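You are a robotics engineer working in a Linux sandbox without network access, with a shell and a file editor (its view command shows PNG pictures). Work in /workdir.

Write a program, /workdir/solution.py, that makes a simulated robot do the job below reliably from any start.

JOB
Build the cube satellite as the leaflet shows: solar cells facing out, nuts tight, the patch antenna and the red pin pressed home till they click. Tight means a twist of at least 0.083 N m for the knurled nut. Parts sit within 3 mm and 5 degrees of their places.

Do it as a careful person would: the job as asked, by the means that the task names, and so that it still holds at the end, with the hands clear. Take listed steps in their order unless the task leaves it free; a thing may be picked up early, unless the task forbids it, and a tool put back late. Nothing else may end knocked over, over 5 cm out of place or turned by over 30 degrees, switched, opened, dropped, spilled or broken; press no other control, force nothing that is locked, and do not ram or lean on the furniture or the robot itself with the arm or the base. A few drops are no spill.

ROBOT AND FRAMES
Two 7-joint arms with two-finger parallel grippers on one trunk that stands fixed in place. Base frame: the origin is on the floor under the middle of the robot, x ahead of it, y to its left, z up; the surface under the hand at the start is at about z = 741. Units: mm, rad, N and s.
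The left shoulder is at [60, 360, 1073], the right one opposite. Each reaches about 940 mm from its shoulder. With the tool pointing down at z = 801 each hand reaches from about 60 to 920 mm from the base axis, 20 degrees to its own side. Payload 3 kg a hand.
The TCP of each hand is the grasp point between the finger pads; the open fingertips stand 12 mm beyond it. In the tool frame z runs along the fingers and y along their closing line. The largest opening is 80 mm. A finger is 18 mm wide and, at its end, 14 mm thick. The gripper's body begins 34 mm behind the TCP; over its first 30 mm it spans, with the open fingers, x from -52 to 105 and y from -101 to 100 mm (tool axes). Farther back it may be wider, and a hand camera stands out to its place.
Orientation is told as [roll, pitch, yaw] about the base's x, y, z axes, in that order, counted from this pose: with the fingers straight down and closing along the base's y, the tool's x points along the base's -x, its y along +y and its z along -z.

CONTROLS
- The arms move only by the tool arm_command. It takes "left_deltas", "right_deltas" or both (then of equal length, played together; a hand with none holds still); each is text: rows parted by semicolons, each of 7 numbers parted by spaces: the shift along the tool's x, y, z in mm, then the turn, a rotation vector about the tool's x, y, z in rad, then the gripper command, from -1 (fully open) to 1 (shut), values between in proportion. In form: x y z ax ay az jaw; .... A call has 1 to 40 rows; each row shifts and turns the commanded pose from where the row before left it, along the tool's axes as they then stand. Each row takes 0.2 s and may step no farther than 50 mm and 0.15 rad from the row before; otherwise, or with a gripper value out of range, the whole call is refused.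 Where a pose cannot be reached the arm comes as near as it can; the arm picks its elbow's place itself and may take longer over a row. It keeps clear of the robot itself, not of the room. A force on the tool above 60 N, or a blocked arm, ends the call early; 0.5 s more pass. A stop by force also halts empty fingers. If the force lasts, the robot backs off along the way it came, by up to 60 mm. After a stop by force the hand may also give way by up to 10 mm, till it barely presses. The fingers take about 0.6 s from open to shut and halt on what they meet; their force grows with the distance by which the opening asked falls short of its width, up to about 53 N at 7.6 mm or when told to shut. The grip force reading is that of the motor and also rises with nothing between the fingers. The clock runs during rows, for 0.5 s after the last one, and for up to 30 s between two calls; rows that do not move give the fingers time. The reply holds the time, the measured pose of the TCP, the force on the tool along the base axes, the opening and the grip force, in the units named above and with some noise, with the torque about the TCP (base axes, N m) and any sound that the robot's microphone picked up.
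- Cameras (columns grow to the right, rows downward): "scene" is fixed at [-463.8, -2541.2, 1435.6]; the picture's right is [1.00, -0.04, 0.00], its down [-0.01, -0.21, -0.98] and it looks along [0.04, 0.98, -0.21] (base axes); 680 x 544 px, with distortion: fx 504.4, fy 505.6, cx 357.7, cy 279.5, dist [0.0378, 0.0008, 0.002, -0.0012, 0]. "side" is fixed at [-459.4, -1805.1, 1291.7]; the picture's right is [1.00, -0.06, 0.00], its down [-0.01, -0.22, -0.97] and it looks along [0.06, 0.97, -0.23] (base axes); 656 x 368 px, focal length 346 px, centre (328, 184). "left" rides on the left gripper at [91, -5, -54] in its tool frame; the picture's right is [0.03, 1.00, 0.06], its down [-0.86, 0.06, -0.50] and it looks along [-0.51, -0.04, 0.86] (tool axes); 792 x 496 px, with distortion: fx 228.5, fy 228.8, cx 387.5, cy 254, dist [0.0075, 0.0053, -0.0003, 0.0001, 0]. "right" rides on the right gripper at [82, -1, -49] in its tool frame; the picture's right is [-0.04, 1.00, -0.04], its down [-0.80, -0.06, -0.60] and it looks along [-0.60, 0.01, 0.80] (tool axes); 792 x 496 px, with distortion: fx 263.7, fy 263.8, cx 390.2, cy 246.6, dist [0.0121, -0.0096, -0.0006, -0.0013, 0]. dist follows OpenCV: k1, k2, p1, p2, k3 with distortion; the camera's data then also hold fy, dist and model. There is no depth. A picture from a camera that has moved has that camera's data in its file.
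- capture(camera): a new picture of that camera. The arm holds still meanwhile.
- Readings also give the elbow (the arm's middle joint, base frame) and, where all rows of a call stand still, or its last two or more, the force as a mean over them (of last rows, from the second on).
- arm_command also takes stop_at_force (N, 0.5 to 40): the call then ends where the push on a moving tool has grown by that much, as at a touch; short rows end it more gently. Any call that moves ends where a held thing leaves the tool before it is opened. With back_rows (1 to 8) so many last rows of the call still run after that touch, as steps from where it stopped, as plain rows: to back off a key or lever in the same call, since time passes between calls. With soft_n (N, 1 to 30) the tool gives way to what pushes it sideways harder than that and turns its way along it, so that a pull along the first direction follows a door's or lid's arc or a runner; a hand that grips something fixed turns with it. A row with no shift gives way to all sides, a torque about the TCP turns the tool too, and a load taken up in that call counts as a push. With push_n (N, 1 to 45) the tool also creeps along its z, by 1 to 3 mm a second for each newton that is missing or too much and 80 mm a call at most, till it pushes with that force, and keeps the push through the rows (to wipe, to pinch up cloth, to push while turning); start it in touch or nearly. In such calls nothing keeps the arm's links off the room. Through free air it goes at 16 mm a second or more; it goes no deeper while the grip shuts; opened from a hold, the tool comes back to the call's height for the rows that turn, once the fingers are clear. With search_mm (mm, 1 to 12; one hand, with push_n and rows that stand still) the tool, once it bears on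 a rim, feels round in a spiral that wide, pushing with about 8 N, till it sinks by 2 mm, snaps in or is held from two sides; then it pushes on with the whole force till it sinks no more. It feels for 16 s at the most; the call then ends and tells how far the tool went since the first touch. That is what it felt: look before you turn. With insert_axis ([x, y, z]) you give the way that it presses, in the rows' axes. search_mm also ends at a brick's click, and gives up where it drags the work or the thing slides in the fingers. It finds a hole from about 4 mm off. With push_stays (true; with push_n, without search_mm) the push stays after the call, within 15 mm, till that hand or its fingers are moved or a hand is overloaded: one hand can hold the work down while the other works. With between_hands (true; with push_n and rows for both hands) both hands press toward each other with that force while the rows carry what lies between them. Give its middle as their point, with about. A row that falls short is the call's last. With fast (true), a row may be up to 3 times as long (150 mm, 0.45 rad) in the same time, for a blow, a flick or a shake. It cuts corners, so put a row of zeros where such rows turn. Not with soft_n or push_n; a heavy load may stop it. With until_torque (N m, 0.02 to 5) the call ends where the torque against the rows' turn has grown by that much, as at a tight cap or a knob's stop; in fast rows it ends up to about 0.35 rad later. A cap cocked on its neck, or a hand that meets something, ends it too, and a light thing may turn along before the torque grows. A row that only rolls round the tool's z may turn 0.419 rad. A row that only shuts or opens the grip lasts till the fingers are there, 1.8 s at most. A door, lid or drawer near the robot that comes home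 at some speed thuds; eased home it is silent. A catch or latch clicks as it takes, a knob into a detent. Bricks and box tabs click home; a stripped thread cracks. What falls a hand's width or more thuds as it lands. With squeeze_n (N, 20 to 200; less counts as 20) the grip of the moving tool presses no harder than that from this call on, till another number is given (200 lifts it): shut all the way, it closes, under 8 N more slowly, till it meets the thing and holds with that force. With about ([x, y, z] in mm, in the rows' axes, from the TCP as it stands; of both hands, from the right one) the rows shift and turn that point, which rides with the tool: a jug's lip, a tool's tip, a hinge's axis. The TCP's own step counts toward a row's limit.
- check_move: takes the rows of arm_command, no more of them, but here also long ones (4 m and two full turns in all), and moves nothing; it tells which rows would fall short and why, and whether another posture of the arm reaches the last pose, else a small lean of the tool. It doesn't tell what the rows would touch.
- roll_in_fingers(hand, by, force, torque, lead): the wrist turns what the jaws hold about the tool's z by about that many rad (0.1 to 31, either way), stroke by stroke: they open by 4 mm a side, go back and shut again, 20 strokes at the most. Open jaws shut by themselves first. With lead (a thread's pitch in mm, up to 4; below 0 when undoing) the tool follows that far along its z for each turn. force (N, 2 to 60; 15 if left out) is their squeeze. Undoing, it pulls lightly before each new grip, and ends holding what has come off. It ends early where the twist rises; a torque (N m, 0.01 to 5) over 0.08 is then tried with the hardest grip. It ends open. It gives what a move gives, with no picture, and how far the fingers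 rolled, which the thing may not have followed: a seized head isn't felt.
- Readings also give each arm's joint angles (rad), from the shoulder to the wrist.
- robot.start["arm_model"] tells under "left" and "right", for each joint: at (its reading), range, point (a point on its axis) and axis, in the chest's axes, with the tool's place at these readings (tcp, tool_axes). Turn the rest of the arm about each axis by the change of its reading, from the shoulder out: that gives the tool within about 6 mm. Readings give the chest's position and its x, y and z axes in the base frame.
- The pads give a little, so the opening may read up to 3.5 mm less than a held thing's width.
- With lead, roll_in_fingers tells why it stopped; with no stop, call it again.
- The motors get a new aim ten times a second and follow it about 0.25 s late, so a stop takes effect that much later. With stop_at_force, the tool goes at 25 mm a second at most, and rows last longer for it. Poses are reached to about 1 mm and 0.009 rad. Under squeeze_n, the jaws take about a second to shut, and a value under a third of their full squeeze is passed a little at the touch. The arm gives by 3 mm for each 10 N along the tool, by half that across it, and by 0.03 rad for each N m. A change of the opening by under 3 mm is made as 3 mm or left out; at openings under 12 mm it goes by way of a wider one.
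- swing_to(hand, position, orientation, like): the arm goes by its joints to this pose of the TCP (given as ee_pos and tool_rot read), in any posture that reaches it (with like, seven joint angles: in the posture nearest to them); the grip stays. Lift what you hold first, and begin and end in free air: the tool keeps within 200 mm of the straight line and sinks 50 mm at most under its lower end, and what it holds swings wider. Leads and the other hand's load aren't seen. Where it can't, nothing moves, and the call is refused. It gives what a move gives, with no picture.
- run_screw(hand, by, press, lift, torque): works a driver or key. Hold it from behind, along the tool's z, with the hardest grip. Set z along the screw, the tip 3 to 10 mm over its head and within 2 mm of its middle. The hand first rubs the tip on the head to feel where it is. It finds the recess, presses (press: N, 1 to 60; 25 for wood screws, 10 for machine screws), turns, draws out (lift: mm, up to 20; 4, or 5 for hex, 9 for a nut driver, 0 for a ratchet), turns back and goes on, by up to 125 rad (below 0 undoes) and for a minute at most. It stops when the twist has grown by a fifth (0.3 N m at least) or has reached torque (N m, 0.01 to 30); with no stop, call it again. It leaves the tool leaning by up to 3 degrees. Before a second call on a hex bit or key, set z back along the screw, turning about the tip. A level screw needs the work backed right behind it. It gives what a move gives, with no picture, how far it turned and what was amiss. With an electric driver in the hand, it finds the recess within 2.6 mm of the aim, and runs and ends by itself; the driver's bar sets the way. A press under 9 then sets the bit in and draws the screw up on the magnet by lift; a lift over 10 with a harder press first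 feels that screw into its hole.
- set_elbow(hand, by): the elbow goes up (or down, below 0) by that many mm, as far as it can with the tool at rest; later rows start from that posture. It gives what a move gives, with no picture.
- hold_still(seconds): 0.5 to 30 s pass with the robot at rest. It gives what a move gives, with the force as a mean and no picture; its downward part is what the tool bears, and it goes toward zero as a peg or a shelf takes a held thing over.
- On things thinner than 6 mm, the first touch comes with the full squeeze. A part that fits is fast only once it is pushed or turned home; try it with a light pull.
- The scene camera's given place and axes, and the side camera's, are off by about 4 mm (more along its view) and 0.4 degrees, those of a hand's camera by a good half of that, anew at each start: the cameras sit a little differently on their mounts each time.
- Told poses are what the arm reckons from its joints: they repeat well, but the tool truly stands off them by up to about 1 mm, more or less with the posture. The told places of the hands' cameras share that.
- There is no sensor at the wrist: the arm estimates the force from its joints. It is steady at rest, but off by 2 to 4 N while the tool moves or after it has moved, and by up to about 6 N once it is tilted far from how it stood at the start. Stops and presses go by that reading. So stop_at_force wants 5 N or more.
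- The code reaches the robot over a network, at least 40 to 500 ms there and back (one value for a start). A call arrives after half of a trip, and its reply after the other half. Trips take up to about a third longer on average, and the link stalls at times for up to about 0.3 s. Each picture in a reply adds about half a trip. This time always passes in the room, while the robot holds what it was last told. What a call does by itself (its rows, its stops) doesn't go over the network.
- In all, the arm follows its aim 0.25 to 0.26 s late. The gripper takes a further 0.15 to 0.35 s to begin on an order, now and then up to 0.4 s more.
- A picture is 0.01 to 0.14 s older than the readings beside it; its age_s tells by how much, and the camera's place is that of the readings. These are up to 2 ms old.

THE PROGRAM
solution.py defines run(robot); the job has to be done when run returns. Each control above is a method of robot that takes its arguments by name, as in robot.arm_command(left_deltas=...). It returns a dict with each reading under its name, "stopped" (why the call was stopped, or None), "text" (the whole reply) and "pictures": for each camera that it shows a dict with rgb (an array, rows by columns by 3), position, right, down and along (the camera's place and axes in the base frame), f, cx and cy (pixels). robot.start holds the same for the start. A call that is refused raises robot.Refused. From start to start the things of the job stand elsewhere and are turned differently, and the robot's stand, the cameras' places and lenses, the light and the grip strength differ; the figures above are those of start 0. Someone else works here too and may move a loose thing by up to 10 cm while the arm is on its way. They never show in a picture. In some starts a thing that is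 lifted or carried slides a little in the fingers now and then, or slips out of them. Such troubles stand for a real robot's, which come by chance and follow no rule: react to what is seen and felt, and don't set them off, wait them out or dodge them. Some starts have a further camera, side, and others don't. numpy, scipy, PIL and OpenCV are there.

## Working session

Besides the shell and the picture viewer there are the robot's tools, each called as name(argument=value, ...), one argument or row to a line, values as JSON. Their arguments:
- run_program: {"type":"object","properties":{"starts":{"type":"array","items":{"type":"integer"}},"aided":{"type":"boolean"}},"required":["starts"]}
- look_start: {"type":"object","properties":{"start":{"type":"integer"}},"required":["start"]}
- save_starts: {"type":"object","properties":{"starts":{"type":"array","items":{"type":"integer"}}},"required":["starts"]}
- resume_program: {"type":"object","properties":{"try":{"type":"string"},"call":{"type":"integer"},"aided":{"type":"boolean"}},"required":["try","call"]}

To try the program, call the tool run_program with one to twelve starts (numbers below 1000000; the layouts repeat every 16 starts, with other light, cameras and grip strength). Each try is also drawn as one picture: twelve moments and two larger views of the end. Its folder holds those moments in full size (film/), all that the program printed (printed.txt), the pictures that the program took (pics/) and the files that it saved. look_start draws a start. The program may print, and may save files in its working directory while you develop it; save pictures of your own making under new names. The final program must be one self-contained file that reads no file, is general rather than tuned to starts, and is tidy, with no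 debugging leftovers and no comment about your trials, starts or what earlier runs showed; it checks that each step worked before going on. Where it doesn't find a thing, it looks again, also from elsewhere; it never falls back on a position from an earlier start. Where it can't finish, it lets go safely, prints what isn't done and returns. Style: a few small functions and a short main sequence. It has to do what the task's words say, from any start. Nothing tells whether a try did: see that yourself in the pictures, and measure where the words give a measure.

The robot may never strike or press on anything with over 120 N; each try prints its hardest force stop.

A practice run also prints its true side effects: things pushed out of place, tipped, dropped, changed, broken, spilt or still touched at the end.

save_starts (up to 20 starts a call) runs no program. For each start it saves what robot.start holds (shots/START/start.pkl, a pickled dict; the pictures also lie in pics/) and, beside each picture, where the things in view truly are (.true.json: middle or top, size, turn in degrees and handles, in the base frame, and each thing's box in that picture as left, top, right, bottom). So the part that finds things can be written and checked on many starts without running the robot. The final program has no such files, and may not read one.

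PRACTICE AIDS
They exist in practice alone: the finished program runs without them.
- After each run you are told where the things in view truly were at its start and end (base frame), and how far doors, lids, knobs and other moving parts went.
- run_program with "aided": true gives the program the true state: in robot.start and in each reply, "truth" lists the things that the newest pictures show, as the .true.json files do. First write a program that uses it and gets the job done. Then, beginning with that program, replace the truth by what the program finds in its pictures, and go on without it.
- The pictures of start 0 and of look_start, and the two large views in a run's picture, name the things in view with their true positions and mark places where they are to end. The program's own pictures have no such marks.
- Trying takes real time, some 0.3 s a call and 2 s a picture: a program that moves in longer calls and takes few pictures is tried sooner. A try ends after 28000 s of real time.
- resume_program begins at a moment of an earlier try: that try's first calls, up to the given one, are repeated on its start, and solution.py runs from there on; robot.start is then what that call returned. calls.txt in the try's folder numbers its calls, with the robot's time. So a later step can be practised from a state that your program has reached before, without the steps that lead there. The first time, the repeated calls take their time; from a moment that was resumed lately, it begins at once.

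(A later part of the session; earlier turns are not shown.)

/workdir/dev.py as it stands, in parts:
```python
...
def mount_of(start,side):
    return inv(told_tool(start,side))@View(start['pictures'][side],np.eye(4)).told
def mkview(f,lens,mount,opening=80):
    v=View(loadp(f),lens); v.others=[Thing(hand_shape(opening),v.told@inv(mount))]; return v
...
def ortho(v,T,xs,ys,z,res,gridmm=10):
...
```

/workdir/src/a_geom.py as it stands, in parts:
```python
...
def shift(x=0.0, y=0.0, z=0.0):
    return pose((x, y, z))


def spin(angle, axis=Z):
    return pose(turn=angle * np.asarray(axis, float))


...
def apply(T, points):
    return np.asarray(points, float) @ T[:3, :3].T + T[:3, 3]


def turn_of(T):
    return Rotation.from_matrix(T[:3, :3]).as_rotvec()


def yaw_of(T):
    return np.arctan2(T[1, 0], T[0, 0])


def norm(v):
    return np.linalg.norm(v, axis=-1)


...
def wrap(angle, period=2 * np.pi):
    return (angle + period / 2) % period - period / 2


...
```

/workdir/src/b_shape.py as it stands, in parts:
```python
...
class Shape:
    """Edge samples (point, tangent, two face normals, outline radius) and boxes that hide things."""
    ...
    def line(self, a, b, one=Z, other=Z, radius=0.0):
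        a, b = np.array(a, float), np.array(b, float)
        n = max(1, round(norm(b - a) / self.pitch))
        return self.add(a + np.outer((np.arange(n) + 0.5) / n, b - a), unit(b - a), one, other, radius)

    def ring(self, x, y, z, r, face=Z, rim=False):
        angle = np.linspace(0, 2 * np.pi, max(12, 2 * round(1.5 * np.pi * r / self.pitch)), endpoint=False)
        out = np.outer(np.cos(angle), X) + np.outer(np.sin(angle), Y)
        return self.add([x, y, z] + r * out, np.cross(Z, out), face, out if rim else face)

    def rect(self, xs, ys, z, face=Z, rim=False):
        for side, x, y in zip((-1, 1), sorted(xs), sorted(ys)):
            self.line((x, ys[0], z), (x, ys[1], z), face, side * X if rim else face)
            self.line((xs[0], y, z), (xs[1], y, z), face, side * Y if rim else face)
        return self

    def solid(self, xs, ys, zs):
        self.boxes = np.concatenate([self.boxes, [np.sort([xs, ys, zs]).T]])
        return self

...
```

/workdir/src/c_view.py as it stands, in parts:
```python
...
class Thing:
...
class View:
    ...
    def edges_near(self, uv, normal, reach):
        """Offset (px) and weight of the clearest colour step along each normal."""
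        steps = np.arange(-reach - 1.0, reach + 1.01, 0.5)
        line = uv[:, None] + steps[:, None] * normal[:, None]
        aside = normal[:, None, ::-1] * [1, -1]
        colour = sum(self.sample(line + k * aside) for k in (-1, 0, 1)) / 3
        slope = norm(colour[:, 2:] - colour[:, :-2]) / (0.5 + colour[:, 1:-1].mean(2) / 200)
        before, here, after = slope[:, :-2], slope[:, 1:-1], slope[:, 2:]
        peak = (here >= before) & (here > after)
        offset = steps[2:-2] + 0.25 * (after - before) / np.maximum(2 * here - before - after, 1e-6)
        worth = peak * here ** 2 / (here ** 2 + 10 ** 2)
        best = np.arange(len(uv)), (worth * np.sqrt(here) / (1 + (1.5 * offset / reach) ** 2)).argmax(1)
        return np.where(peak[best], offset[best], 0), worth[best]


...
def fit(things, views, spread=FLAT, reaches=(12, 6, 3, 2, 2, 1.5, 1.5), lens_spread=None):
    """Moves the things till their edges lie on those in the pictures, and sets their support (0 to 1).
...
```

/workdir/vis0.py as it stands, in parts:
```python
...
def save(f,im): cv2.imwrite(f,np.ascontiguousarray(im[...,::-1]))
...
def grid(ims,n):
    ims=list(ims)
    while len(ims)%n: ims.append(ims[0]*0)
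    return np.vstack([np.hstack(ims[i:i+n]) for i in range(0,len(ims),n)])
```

View /workdir/v/t.png

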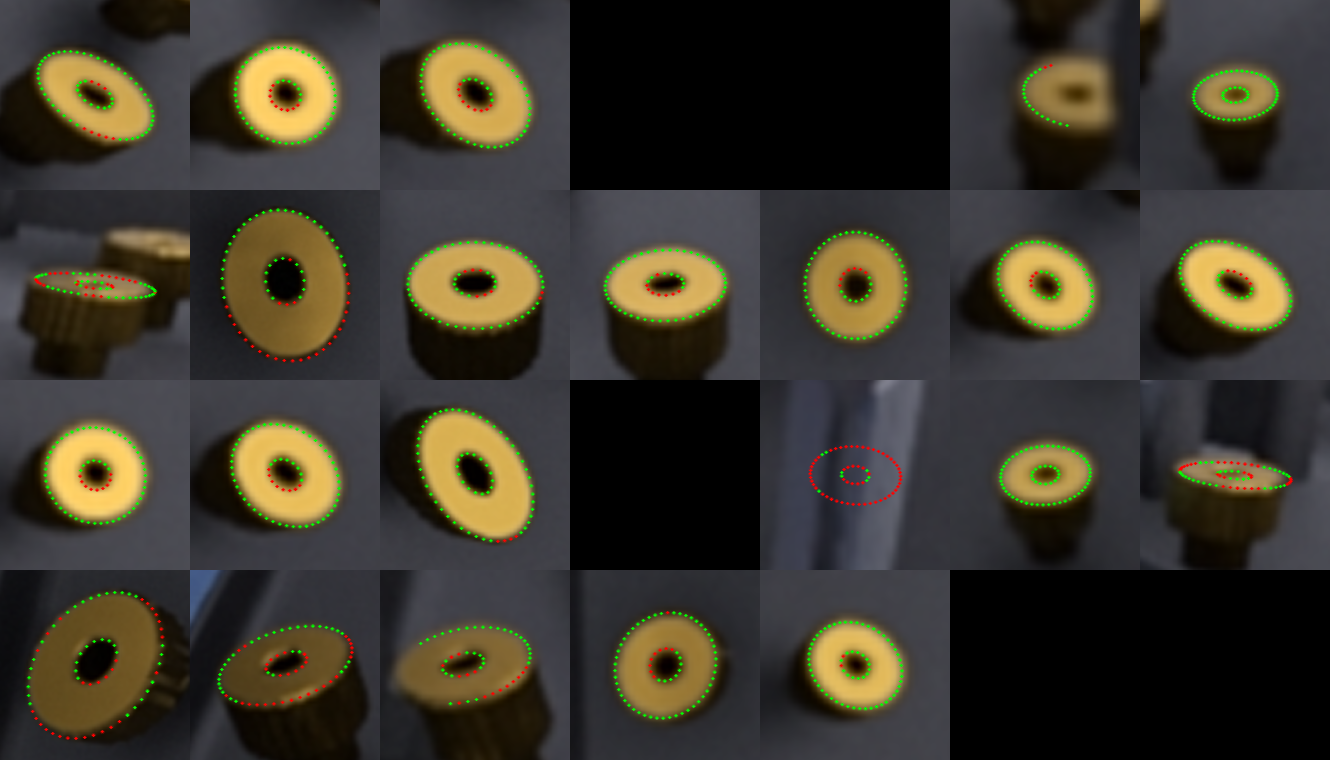

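```bash
cd /workdir && python3 - <<'EOF'
s=open('src/c_view.py').read()
s=s.replace("slope = norm(colour[:, 2:] - colour[:, :-2]) / (0.5 + colour[:, 1:-1].mean(2) / 200)","slope = norm(colour[:, 2:] - colour[:, :-2]) / (0.5 + colour.mean((1, 2))[:, None] / 200)")
open('src/c_view.py','w').write(s)
EOF
cat > t2.py <<'EOF'
from dev import *
st=pickle.load(open('shots/0/start.pkl','rb')); mount=mount_of(st,'right'); lens,F=pickle.load(open('cal0.pkl','rb'))
V=[mkview(f'runs/004_start0/{n}.pkl',lens,mount) for n in 'f0 f1 f2 f3 f4 f5 f6 f7 s0 s1 s2'.split()]+[mkview(f'runs/002_start0/{n}.pkl',lens,mount) for n in 'ef']
nut=Shape(1.5).ring(0,0,16.6,7.5,rim=True).ring(0,0,16.6,2.1)
N=[Thing(nut,shift(x,y,745.4)) for x,y in[(653,-253),(642,-310),(663,-342),(665,-373)]]
F=shift(644.5,-115,741.3)@spin(np.radians(91.7))
base=Shape().rect((-63.5,63.5),(-63.5,63.5),0,rim=True)
plate=Shape().rect((-49,49),(-49,49),0,rim=True)
strip=Shape().box((-24,24),(-2.5,2.5),(-3,0))
so=Shape(1.2).ring(0,0,0,4.5,rim=True).solid((-1.5,1.5),(-1.5,1.5),(0,100))
def rt(i,j):
    return Shape(.8).rect((0,5*i),(0,5*j),0,rim=True).rect((0,-3*i),(0,-3*j),0,rim=True)
T=[Thing(base,F@shift(0,0,6)),Thing(plate,F@shift(0,0,14)),Thing(strip,F@shift(0,37.5,17))]+[Thing(so,F@shift(x,y,19)) for x,y in[(-32.3,29.1),(32.3,33.3),(-32.3,-30),(32.3,-26.3)]]+[Thing(rt(i,j),F@shift(44*i,44*j,118)) for i in(-1,1) for j in(-1,1)]
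sp=[(2,2,2,1e-4,1e-4,1e-4,.03)]*4+[(2,2,3,1e-4,1e-4,.02,.02)]*3+[(2,2,3,1e-4,1e-4,1e-4,.05)]*8
fit(N+T,V,sp,reaches=(10,6,6,3,2,2,2,1.5,1.5,1.5,1.5),lens_spread=(3,.006))
print(lens[:3,3],turn_of(lens))
for t in N: print(t.T[:3,3],t.scale,t.support)
c=np.mean([t.T[:3,3] for t in T[-4:]],0); r=[t.T[:3,3] for t in T[-4:]]; d=r[2]+r[3]-r[0]-r[1]; e=r[1]+r[3]-r[0]-r[2]
F=shift(c[0],c[1],741.3)@spin((np.arctan2(d[1],d[0])+wrap(np.arctan2(e[1],e[0])-np.pi/2))/2); print(F[:3,3],np.degrees(yaw_of(F)))
for t in T: print(apply(inv(F),t.T[:3,3]),np.degrees(yaw_of(t.T)).round(2),round(t.scale,3),round(t.support,2))
pickle.dump((lens,F),open('cal0b.pkl','wb'))
z=apply(inv(F),T[-1].T[:3,3])[2]
side=F@shift(0,49,0)@spin(np.pi/2,X)@spin(np.pi,Y)
save('v/t.png',np.hstack([np.vstack([ortho(V[2],F,(35,55),(35,55),z,30,2),ortho(V[2],F,(-55,-35),(35,55),z,30,2)]),ortho(V[7],side,(-70,0),(-5,145),0,8,5),ortho(V[7],F@shift(0,29.5,0)@spin(np.pi/2,X)@spin(np.pi,Y),(15,50),(55,130),0,16,5)]))
EOF
time python3 t2.py
```

```text
[ 0.001  1.458 -4.928] [-0.     0.002 -0.001]
[ 652.829 -252.735  744.769] 0.9746227039125471 0.7867105610190275
[ 641.607 -309.503  744.825] 0.9725077551764184 0.8804512574691181
[ 662.529 -341.756  744.685] 0.9785592794402223 0.8464158776099097
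[ 664.98  -372.813  744.747] 0.9731834359081831 0.839237182867589
[ 644.475 -114.874  741.3  ] 91.59752710125329
[0.09  0.27  5.961] 91.65 0.992 0.55
[ 0.016  0.33  15.007] 91.66 0.994 0.63
[ 0.53  39.08  19.562] 91.6 0.996 0.69
[-32.388  29.562  16.435] 91.7 1.004 0.59
[32.19  33.408 16.928] 91.7 1.011 0.62
[-32.15  -28.941  17.367] 91.7 1.004 0.6
[ 32.245 -25.122  17.086] 91.7 1.035 0.63
[-43.589 -43.695 117.168] 91.7 1.019 0.64
[-43.548  43.731 117.305] 91.7 1.006 0.63
[ 43.625 -43.683 117.257] 91.7 1.055 0.51
[ 43.512  43.647 117.197] 91.7 1.0 0.49
real	0m3.660s
user	0m3.678s
sys	0m0.200s
```

View /workdir/v/t.png

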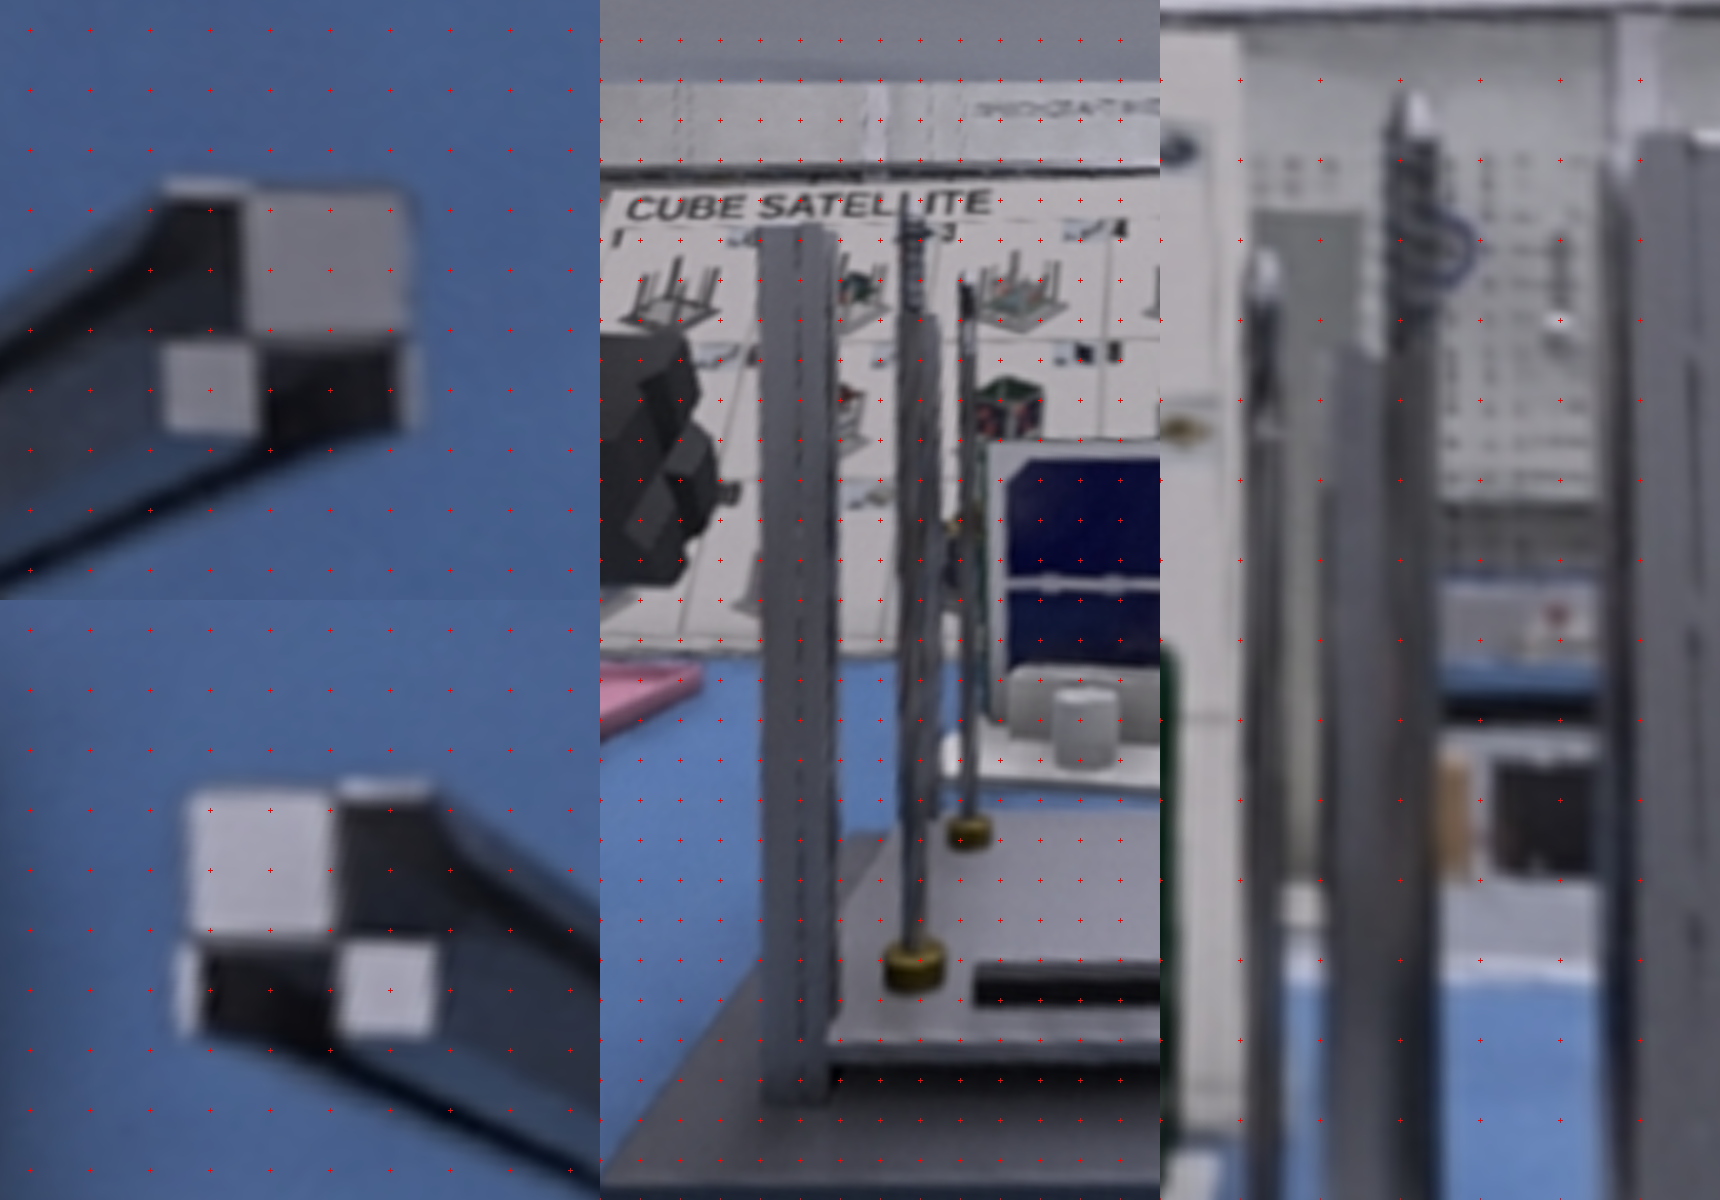

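```bash
cd /workdir
cat > t3.py <<'EOF'
from dev import *
st=pickle.load(open('shots/0/start.pkl','rb')); mount=mount_of(st,'left'); lens=np.eye(4)
V=[mkview(f'runs/004_start0/{n}.pkl',lens,mount) for n in 'b0 b1 b2 b3'.split()]+[mkview(f'runs/002_start0/{n}.pkl',lens,mount) for n in 'da']
RODS=[(-33,30),(33,34),(-33,-30),(33,-26)]
def board():
    s=Shape(1.5)
    for x,y in RODS: s.ring(x,y,1.6,5).ring(x,y,1.6,2.5)
    for i in(-1,1): s.line((44*i,-38,1.6),(44*i,38,1.6)).line((-38,44*i,1.6),(38,44*i,1.6))
    return s.solid((-18,18),(-18,18),(0,14))
deck=Shape(1.5)
for x,y in RODS: deck.ring(x,y,27,2.3)
for i in(-1,1): deck.line((50*i,-38,27),(50*i,38,27)).line((-38,50*i,27),(38,50*i,27))
T=[Thing(board(),shift(x,y,745.2)@spin(np.radians(a)),.975) for x,y,a in[(829,164,-17),(681,295,168),(675,128,116)]]+[Thing(deck,shift(812,284,745.2)@spin(np.radians(80)),.975)]
fit(T,V,[(2,2,.3,1e-4,1e-4,.02,.01)]*3+[(2,2,5,1e-4,1e-4,.02,.01)],reaches=(14,10,6,6,3,2,2,2,1.5,1.5,1.5,1.5),lens_spread=(3,.006))
print(lens[:3,3],turn_of(lens))
for t in T: print(t.T[:3,3],np.degrees(yaw_of(t.T)).round(2),round(t.scale,3),round(t.support,2))
pickle.dump((lens,[t.T for t in T]),open('cal0l.pkl','wb'))
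S=np.diag([.975]*3+[1])
zd=27+(T[3].T[2,3]-745.2)/.975; T[3].T[2,3]=745.2; print(zd)
o=lambda v,i,z:ortho(V[v],T[i].T@S,(-55,55),(-55,55),z,4.2,10)
save('v/t.png',grid([o(4,0,1.6),o(4,1,1.6),o(4,2,1.6),o(4,3,zd),o(3,0,1.6),o(1,1,1.6),o(0,2,1.6),o(2,3,zd),o(3,0,20),o(1,1,14),o(0,2,16),o(2,3,44)],4))
EOF
time python3 t3.py
```

```text
[ 2.119 -0.676  1.415] [-0.     0.003  0.   ]
[829.628 163.102 744.694] -17.4 0.983 0.61
[681.287 294.708 745.109] 167.6 0.976 0.66
[675.141 127.417 745.271] 116.14 0.979 0.58
[812.626 284.152 747.71 ] 80.28 0.981 0.58
29.574373397906363
real	0m1.286s
user	0m1.422s
sys	0m0.084s
```

View /workdir/v/t.png

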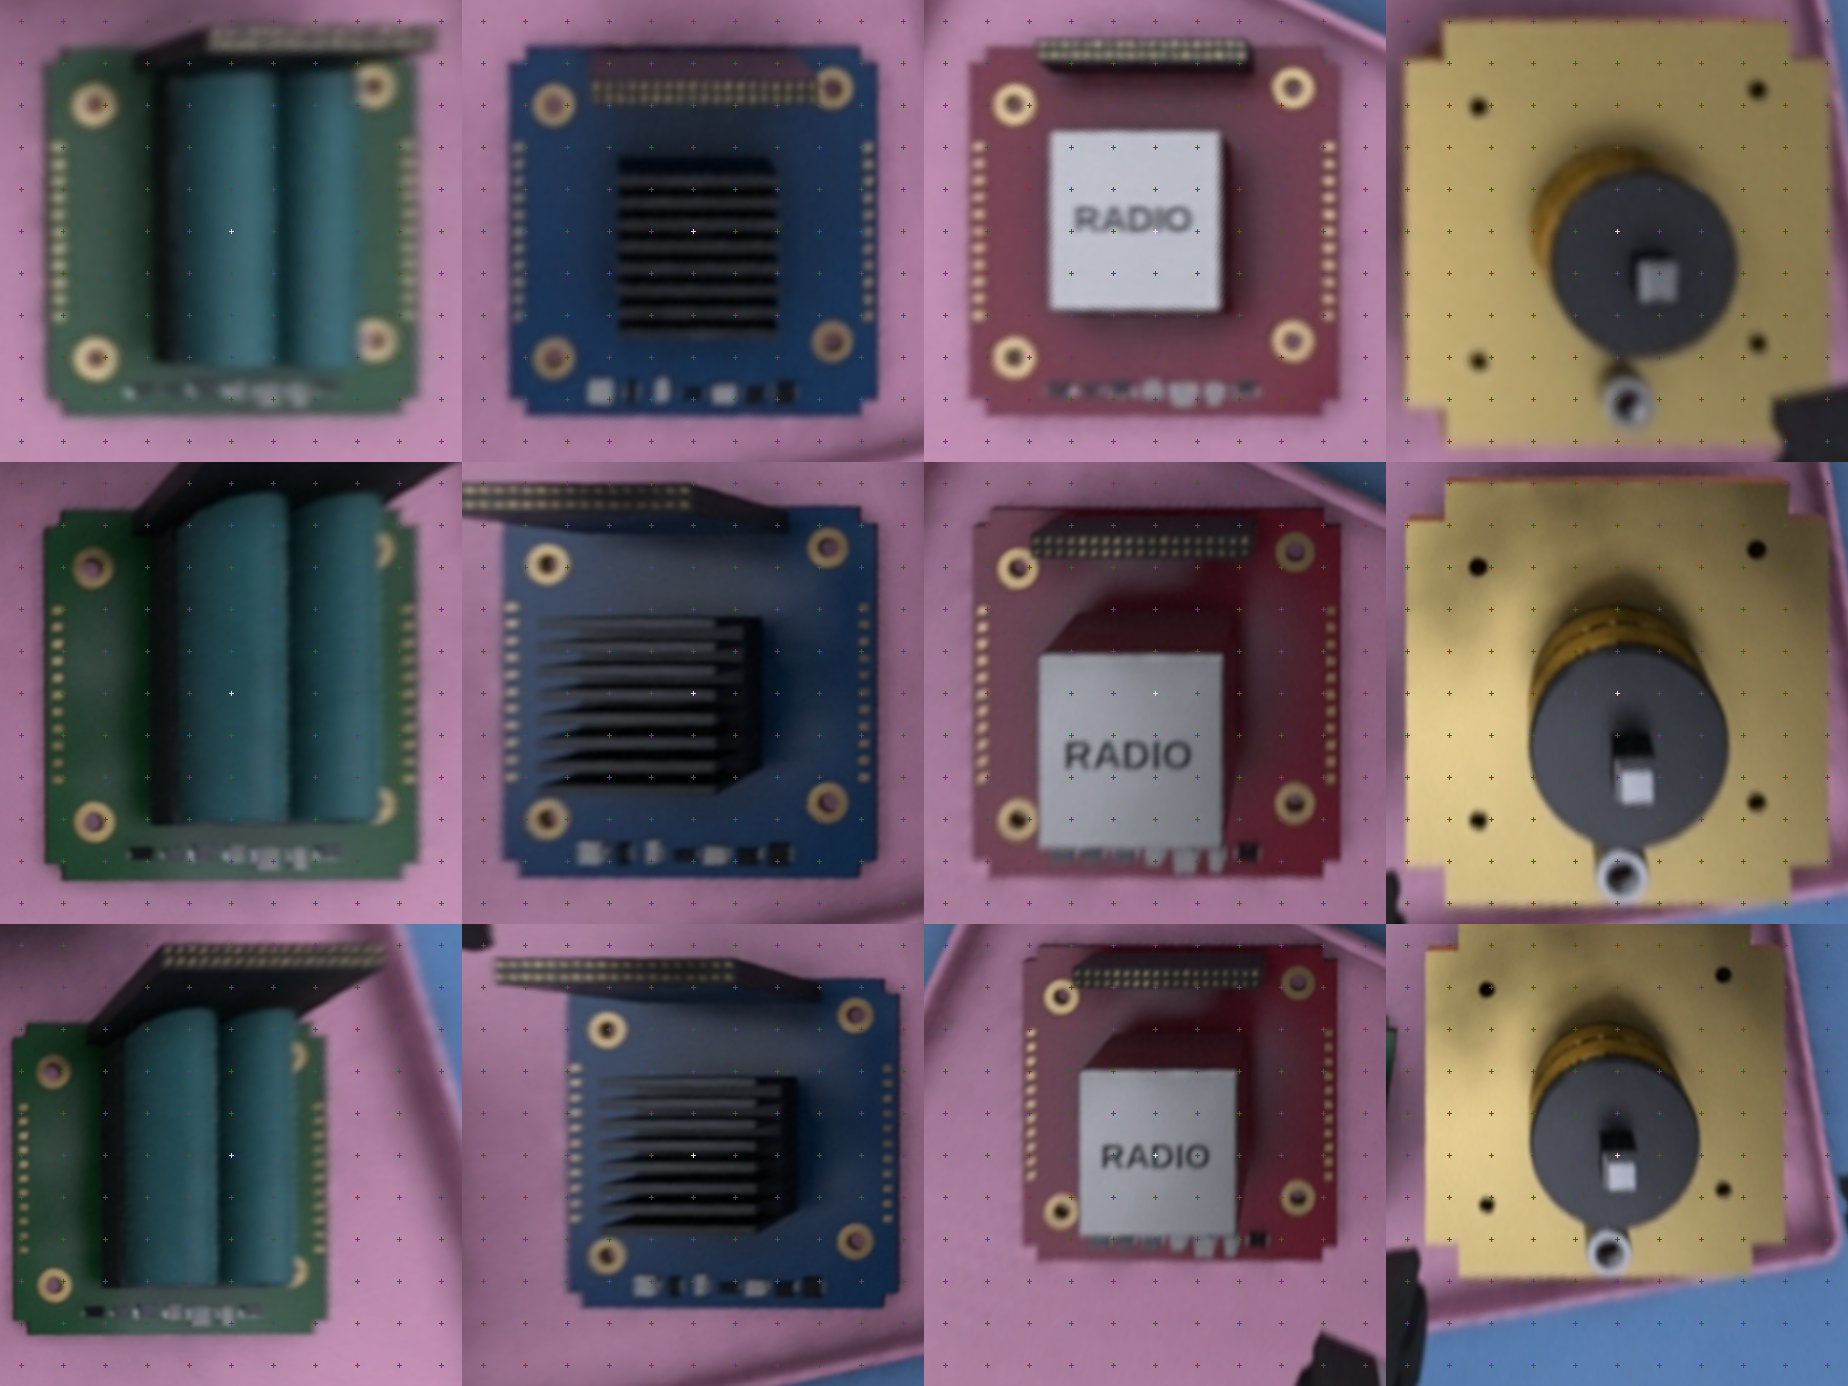

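```bash
cd /workdir && cat > t4.py <<'EOF'
from dev import *
st=pickle.load(open('shots/0/start.pkl','rb')); mount=mount_of(st,'left'); lens,B=pickle.load(open('cal0l.pkl','rb'))
V=[mkview(f'runs/004_start0/{n}.pkl',lens,mount) for n in 'b0 b1 b2 b3'.split()]+[mkview(f'runs/002_start0/{n}.pkl',lens,mount) for n in 'da']
s=.977
def meas(name,V,Tp,shape,at,sp=(3,3,4,1e-4,1e-4,1e-4,.1)):
    t=Thing(shape,Tp@shift(*(np.array(at)*s)),s)
    fit([t],V,sp,reaches=(8,6,3,2,2,2,1.5,1.5,1.5))
    print(name,apply(inv(Tp),t.T[:3,3])/s,'scale',round(t.scale/s,3),round(t.support,2)); return t
for b in B[:3]: b[2,3]=745.1
B[3][2,3]=745.1
R=lambda a,b:Shape(1).rect((-a,a),(-b,b),0,rim=True)
C=lambda *rs:[s for s in[Shape(1)] if [s.ring(0,0,0,r) for r in rs]][0]
meas('can18.5',V,B[2],R(18.5,18.5),(0,0,15.6))
meas('sink17',V,B[1],R(17,17),(0,0,16))
for i,z in((0,29.5),(1,29.5),(2,10)): meas('header',V,B[i],R(24,2.7),(0,40,z))
meas('disc20',V,B[3],C(20),(0,0,44))
meas('peg3.3',V,B[3],R(3.3,3.3),(0,0,49.4))
meas('sock',V,B[3],C(5.2,3.3),(0,-36,36))
meas('ring',V,B[2],C(5),(33,34,1.6));meas('hole',V,B[2],C(2.5),(33,34,1.6));meas('dhole',V,B[3],C(2.2),(33,34,29.6))
cyl=Shape(1.5)
for r in(-9,9): cyl.line((0,-28,0),(0,28,0),radius=r)
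meas('cell',V,B[0],cyl,(-9.3,0,12),(3,1e-3,4,1e-4,1e-4,1e-4,.1))
Ds=B[3]@np.diag([s]*3+[1])
im1=ortho(V[5],Ds@shift(0,30,0)@spin(np.pi/2,X)@spin(np.pi,Y),(-60,60),(-5,55),0,6,10)
mount=mount_of(st,'right'); lens,F=pickle.load(open('cal0b.pkl','rb'))
V=[mkview(f'runs/004_start0/{n}.pkl',lens,mount) for n in 'f0 f1 f2 f3 f4 f5 f6 f7 s0 s1 s2 s3'.split()]+[mkview(f'runs/002_start0/{n}.pkl',lens,mount) for n in 'efg']
Sp=shift(726,-283,745.3)@spin(np.radians(-68))
for y in(-30,30): meas('spacer ring 5',V,Sp,C(5),(0,y,28))
meas('spacer hole 2.4',V,Sp,C(2.4),(0,30,27))
meas('web 2.5',V,Sp,Shape(1).line((2.5,-24,0),(2.5,24,0)).line((-2.5,-24,0),(-2.5,24,0)),(0,0,25),(3,1e-3,4,1e-4,1e-4,.02,.2))
Pa=shift(588,-305,745.3)@spin(np.radians(-39))
meas('patch12.5',V,Pa,R(12.5,12.5),(0,0,12),(3,3,4,1e-4,1e-4,.02,.1));meas('patch9',V,Pa,R(9,9),(0,0,12),(3,3,4,1e-4,1e-4,.02,.1))
Ra=shift(848,-110,741.3)@spin(np.radians(-99))
meas('tube8.7',V,Ra,C(8.7,2.8),(0,-80,25))
meas('rackplate',V,Ra,Shape().line((-50,0,0),(50,0,0)).line((-50,0,0),(-50,70,0)).line((50,0,0),(50,70,0)),(0,-90,4),(5,5,3,1e-4,1e-4,.02,.1))
S=np.diag([s]*3+[1]); 
im2=ortho(V[-2],Ra@S,(-60,60),(-110,-40),4,6,10); im3=ortho(V[-2],Ra@S,(-60,60),(-110,-40),24,6,10)
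P=shift(818,-105,746)@spin(np.radians(-99))@S
im4=ortho(V[4-4],P@spin(np.pi/2,X),(-60,60),(-10,110),1,6,10)
im5=ortho(V[9],Sp@S@spin(np.pi/2)@spin(np.pi/2,X),(-45,45),(-5,35),0,8,5)
im6=ortho(V[9],shift(642,-310,745.3)@S@spin(-np.pi/2)@spin(np.pi/2,X),(-22.5,22.5),(-3,22),0,16,5)
im7=ortho(V[-1],Ra@S,(-60,60),(-110,100),4,3.4,10)
a=np.vstack([im1,im2,im3]); b=np.vstack([im4,im5,im6]); h=max(len(a),len(b))
pad=lambda i:np.pad(i,((0,h-len(i)),(0,0),(0,0)))
save('v/t.png',np.hstack([pad(a),pad(b),pad(im7)]))
EOF
time python3 t4.py
```

```text
can18.5 [ 0.193  1.204 15.484] scale 1.007 0.48
sink17 [ 0.286  1.445 17.438] scale 0.992 0.5
header [-0.091 40.236 28.435] scale 0.97 0.75
header [-0.25  40.399 29.305] scale 1.001 0.49
header [ 0.371 39.518 12.049] scale 0.971 0.64
disc20 [-0.129  0.085 42.397] scale 1.022 0.53
peg3.3 [-0.098  0.496 48.679] scale 0.907 0.54
sock [ -0.074 -35.609  35.406] scale 1.062 0.47
ring [32.934 33.791  2.923] scale 0.936 0.77
hole [32.972 33.772  2.949] scale 0.841 0.75
dhole [32.975 34.28  29.948] scale 0.97 0.72
cell [-9.286  0.005 11.342] scale 1.051 0.62
spacer ring 5 [ -1.001 -30.287  26.975] scale 1.011 0.79
spacer ring 5 [-0.788 29.952 26.739] scale 1.027 0.73
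spacer hole 2.4 [-0.783 30.137 26.144] scale 0.997 0.64
web 2.5 [-1.015 -2.513 22.797] scale 1.185 0.8
patch12.5 [-0.721 -0.137 10.997] scale 1.005 0.88
patch9 [-0.862 -0.053 11.662] scale 0.997 0.32
tube8.7 [ -0.938 -75.229  23.539] scale 1.021 0.75
rackplate [ -0.933 -90.876   3.03 ] scale 1.0 0.75
real	0m2.666s
user	0m2.711s
sys	0m0.161s
```

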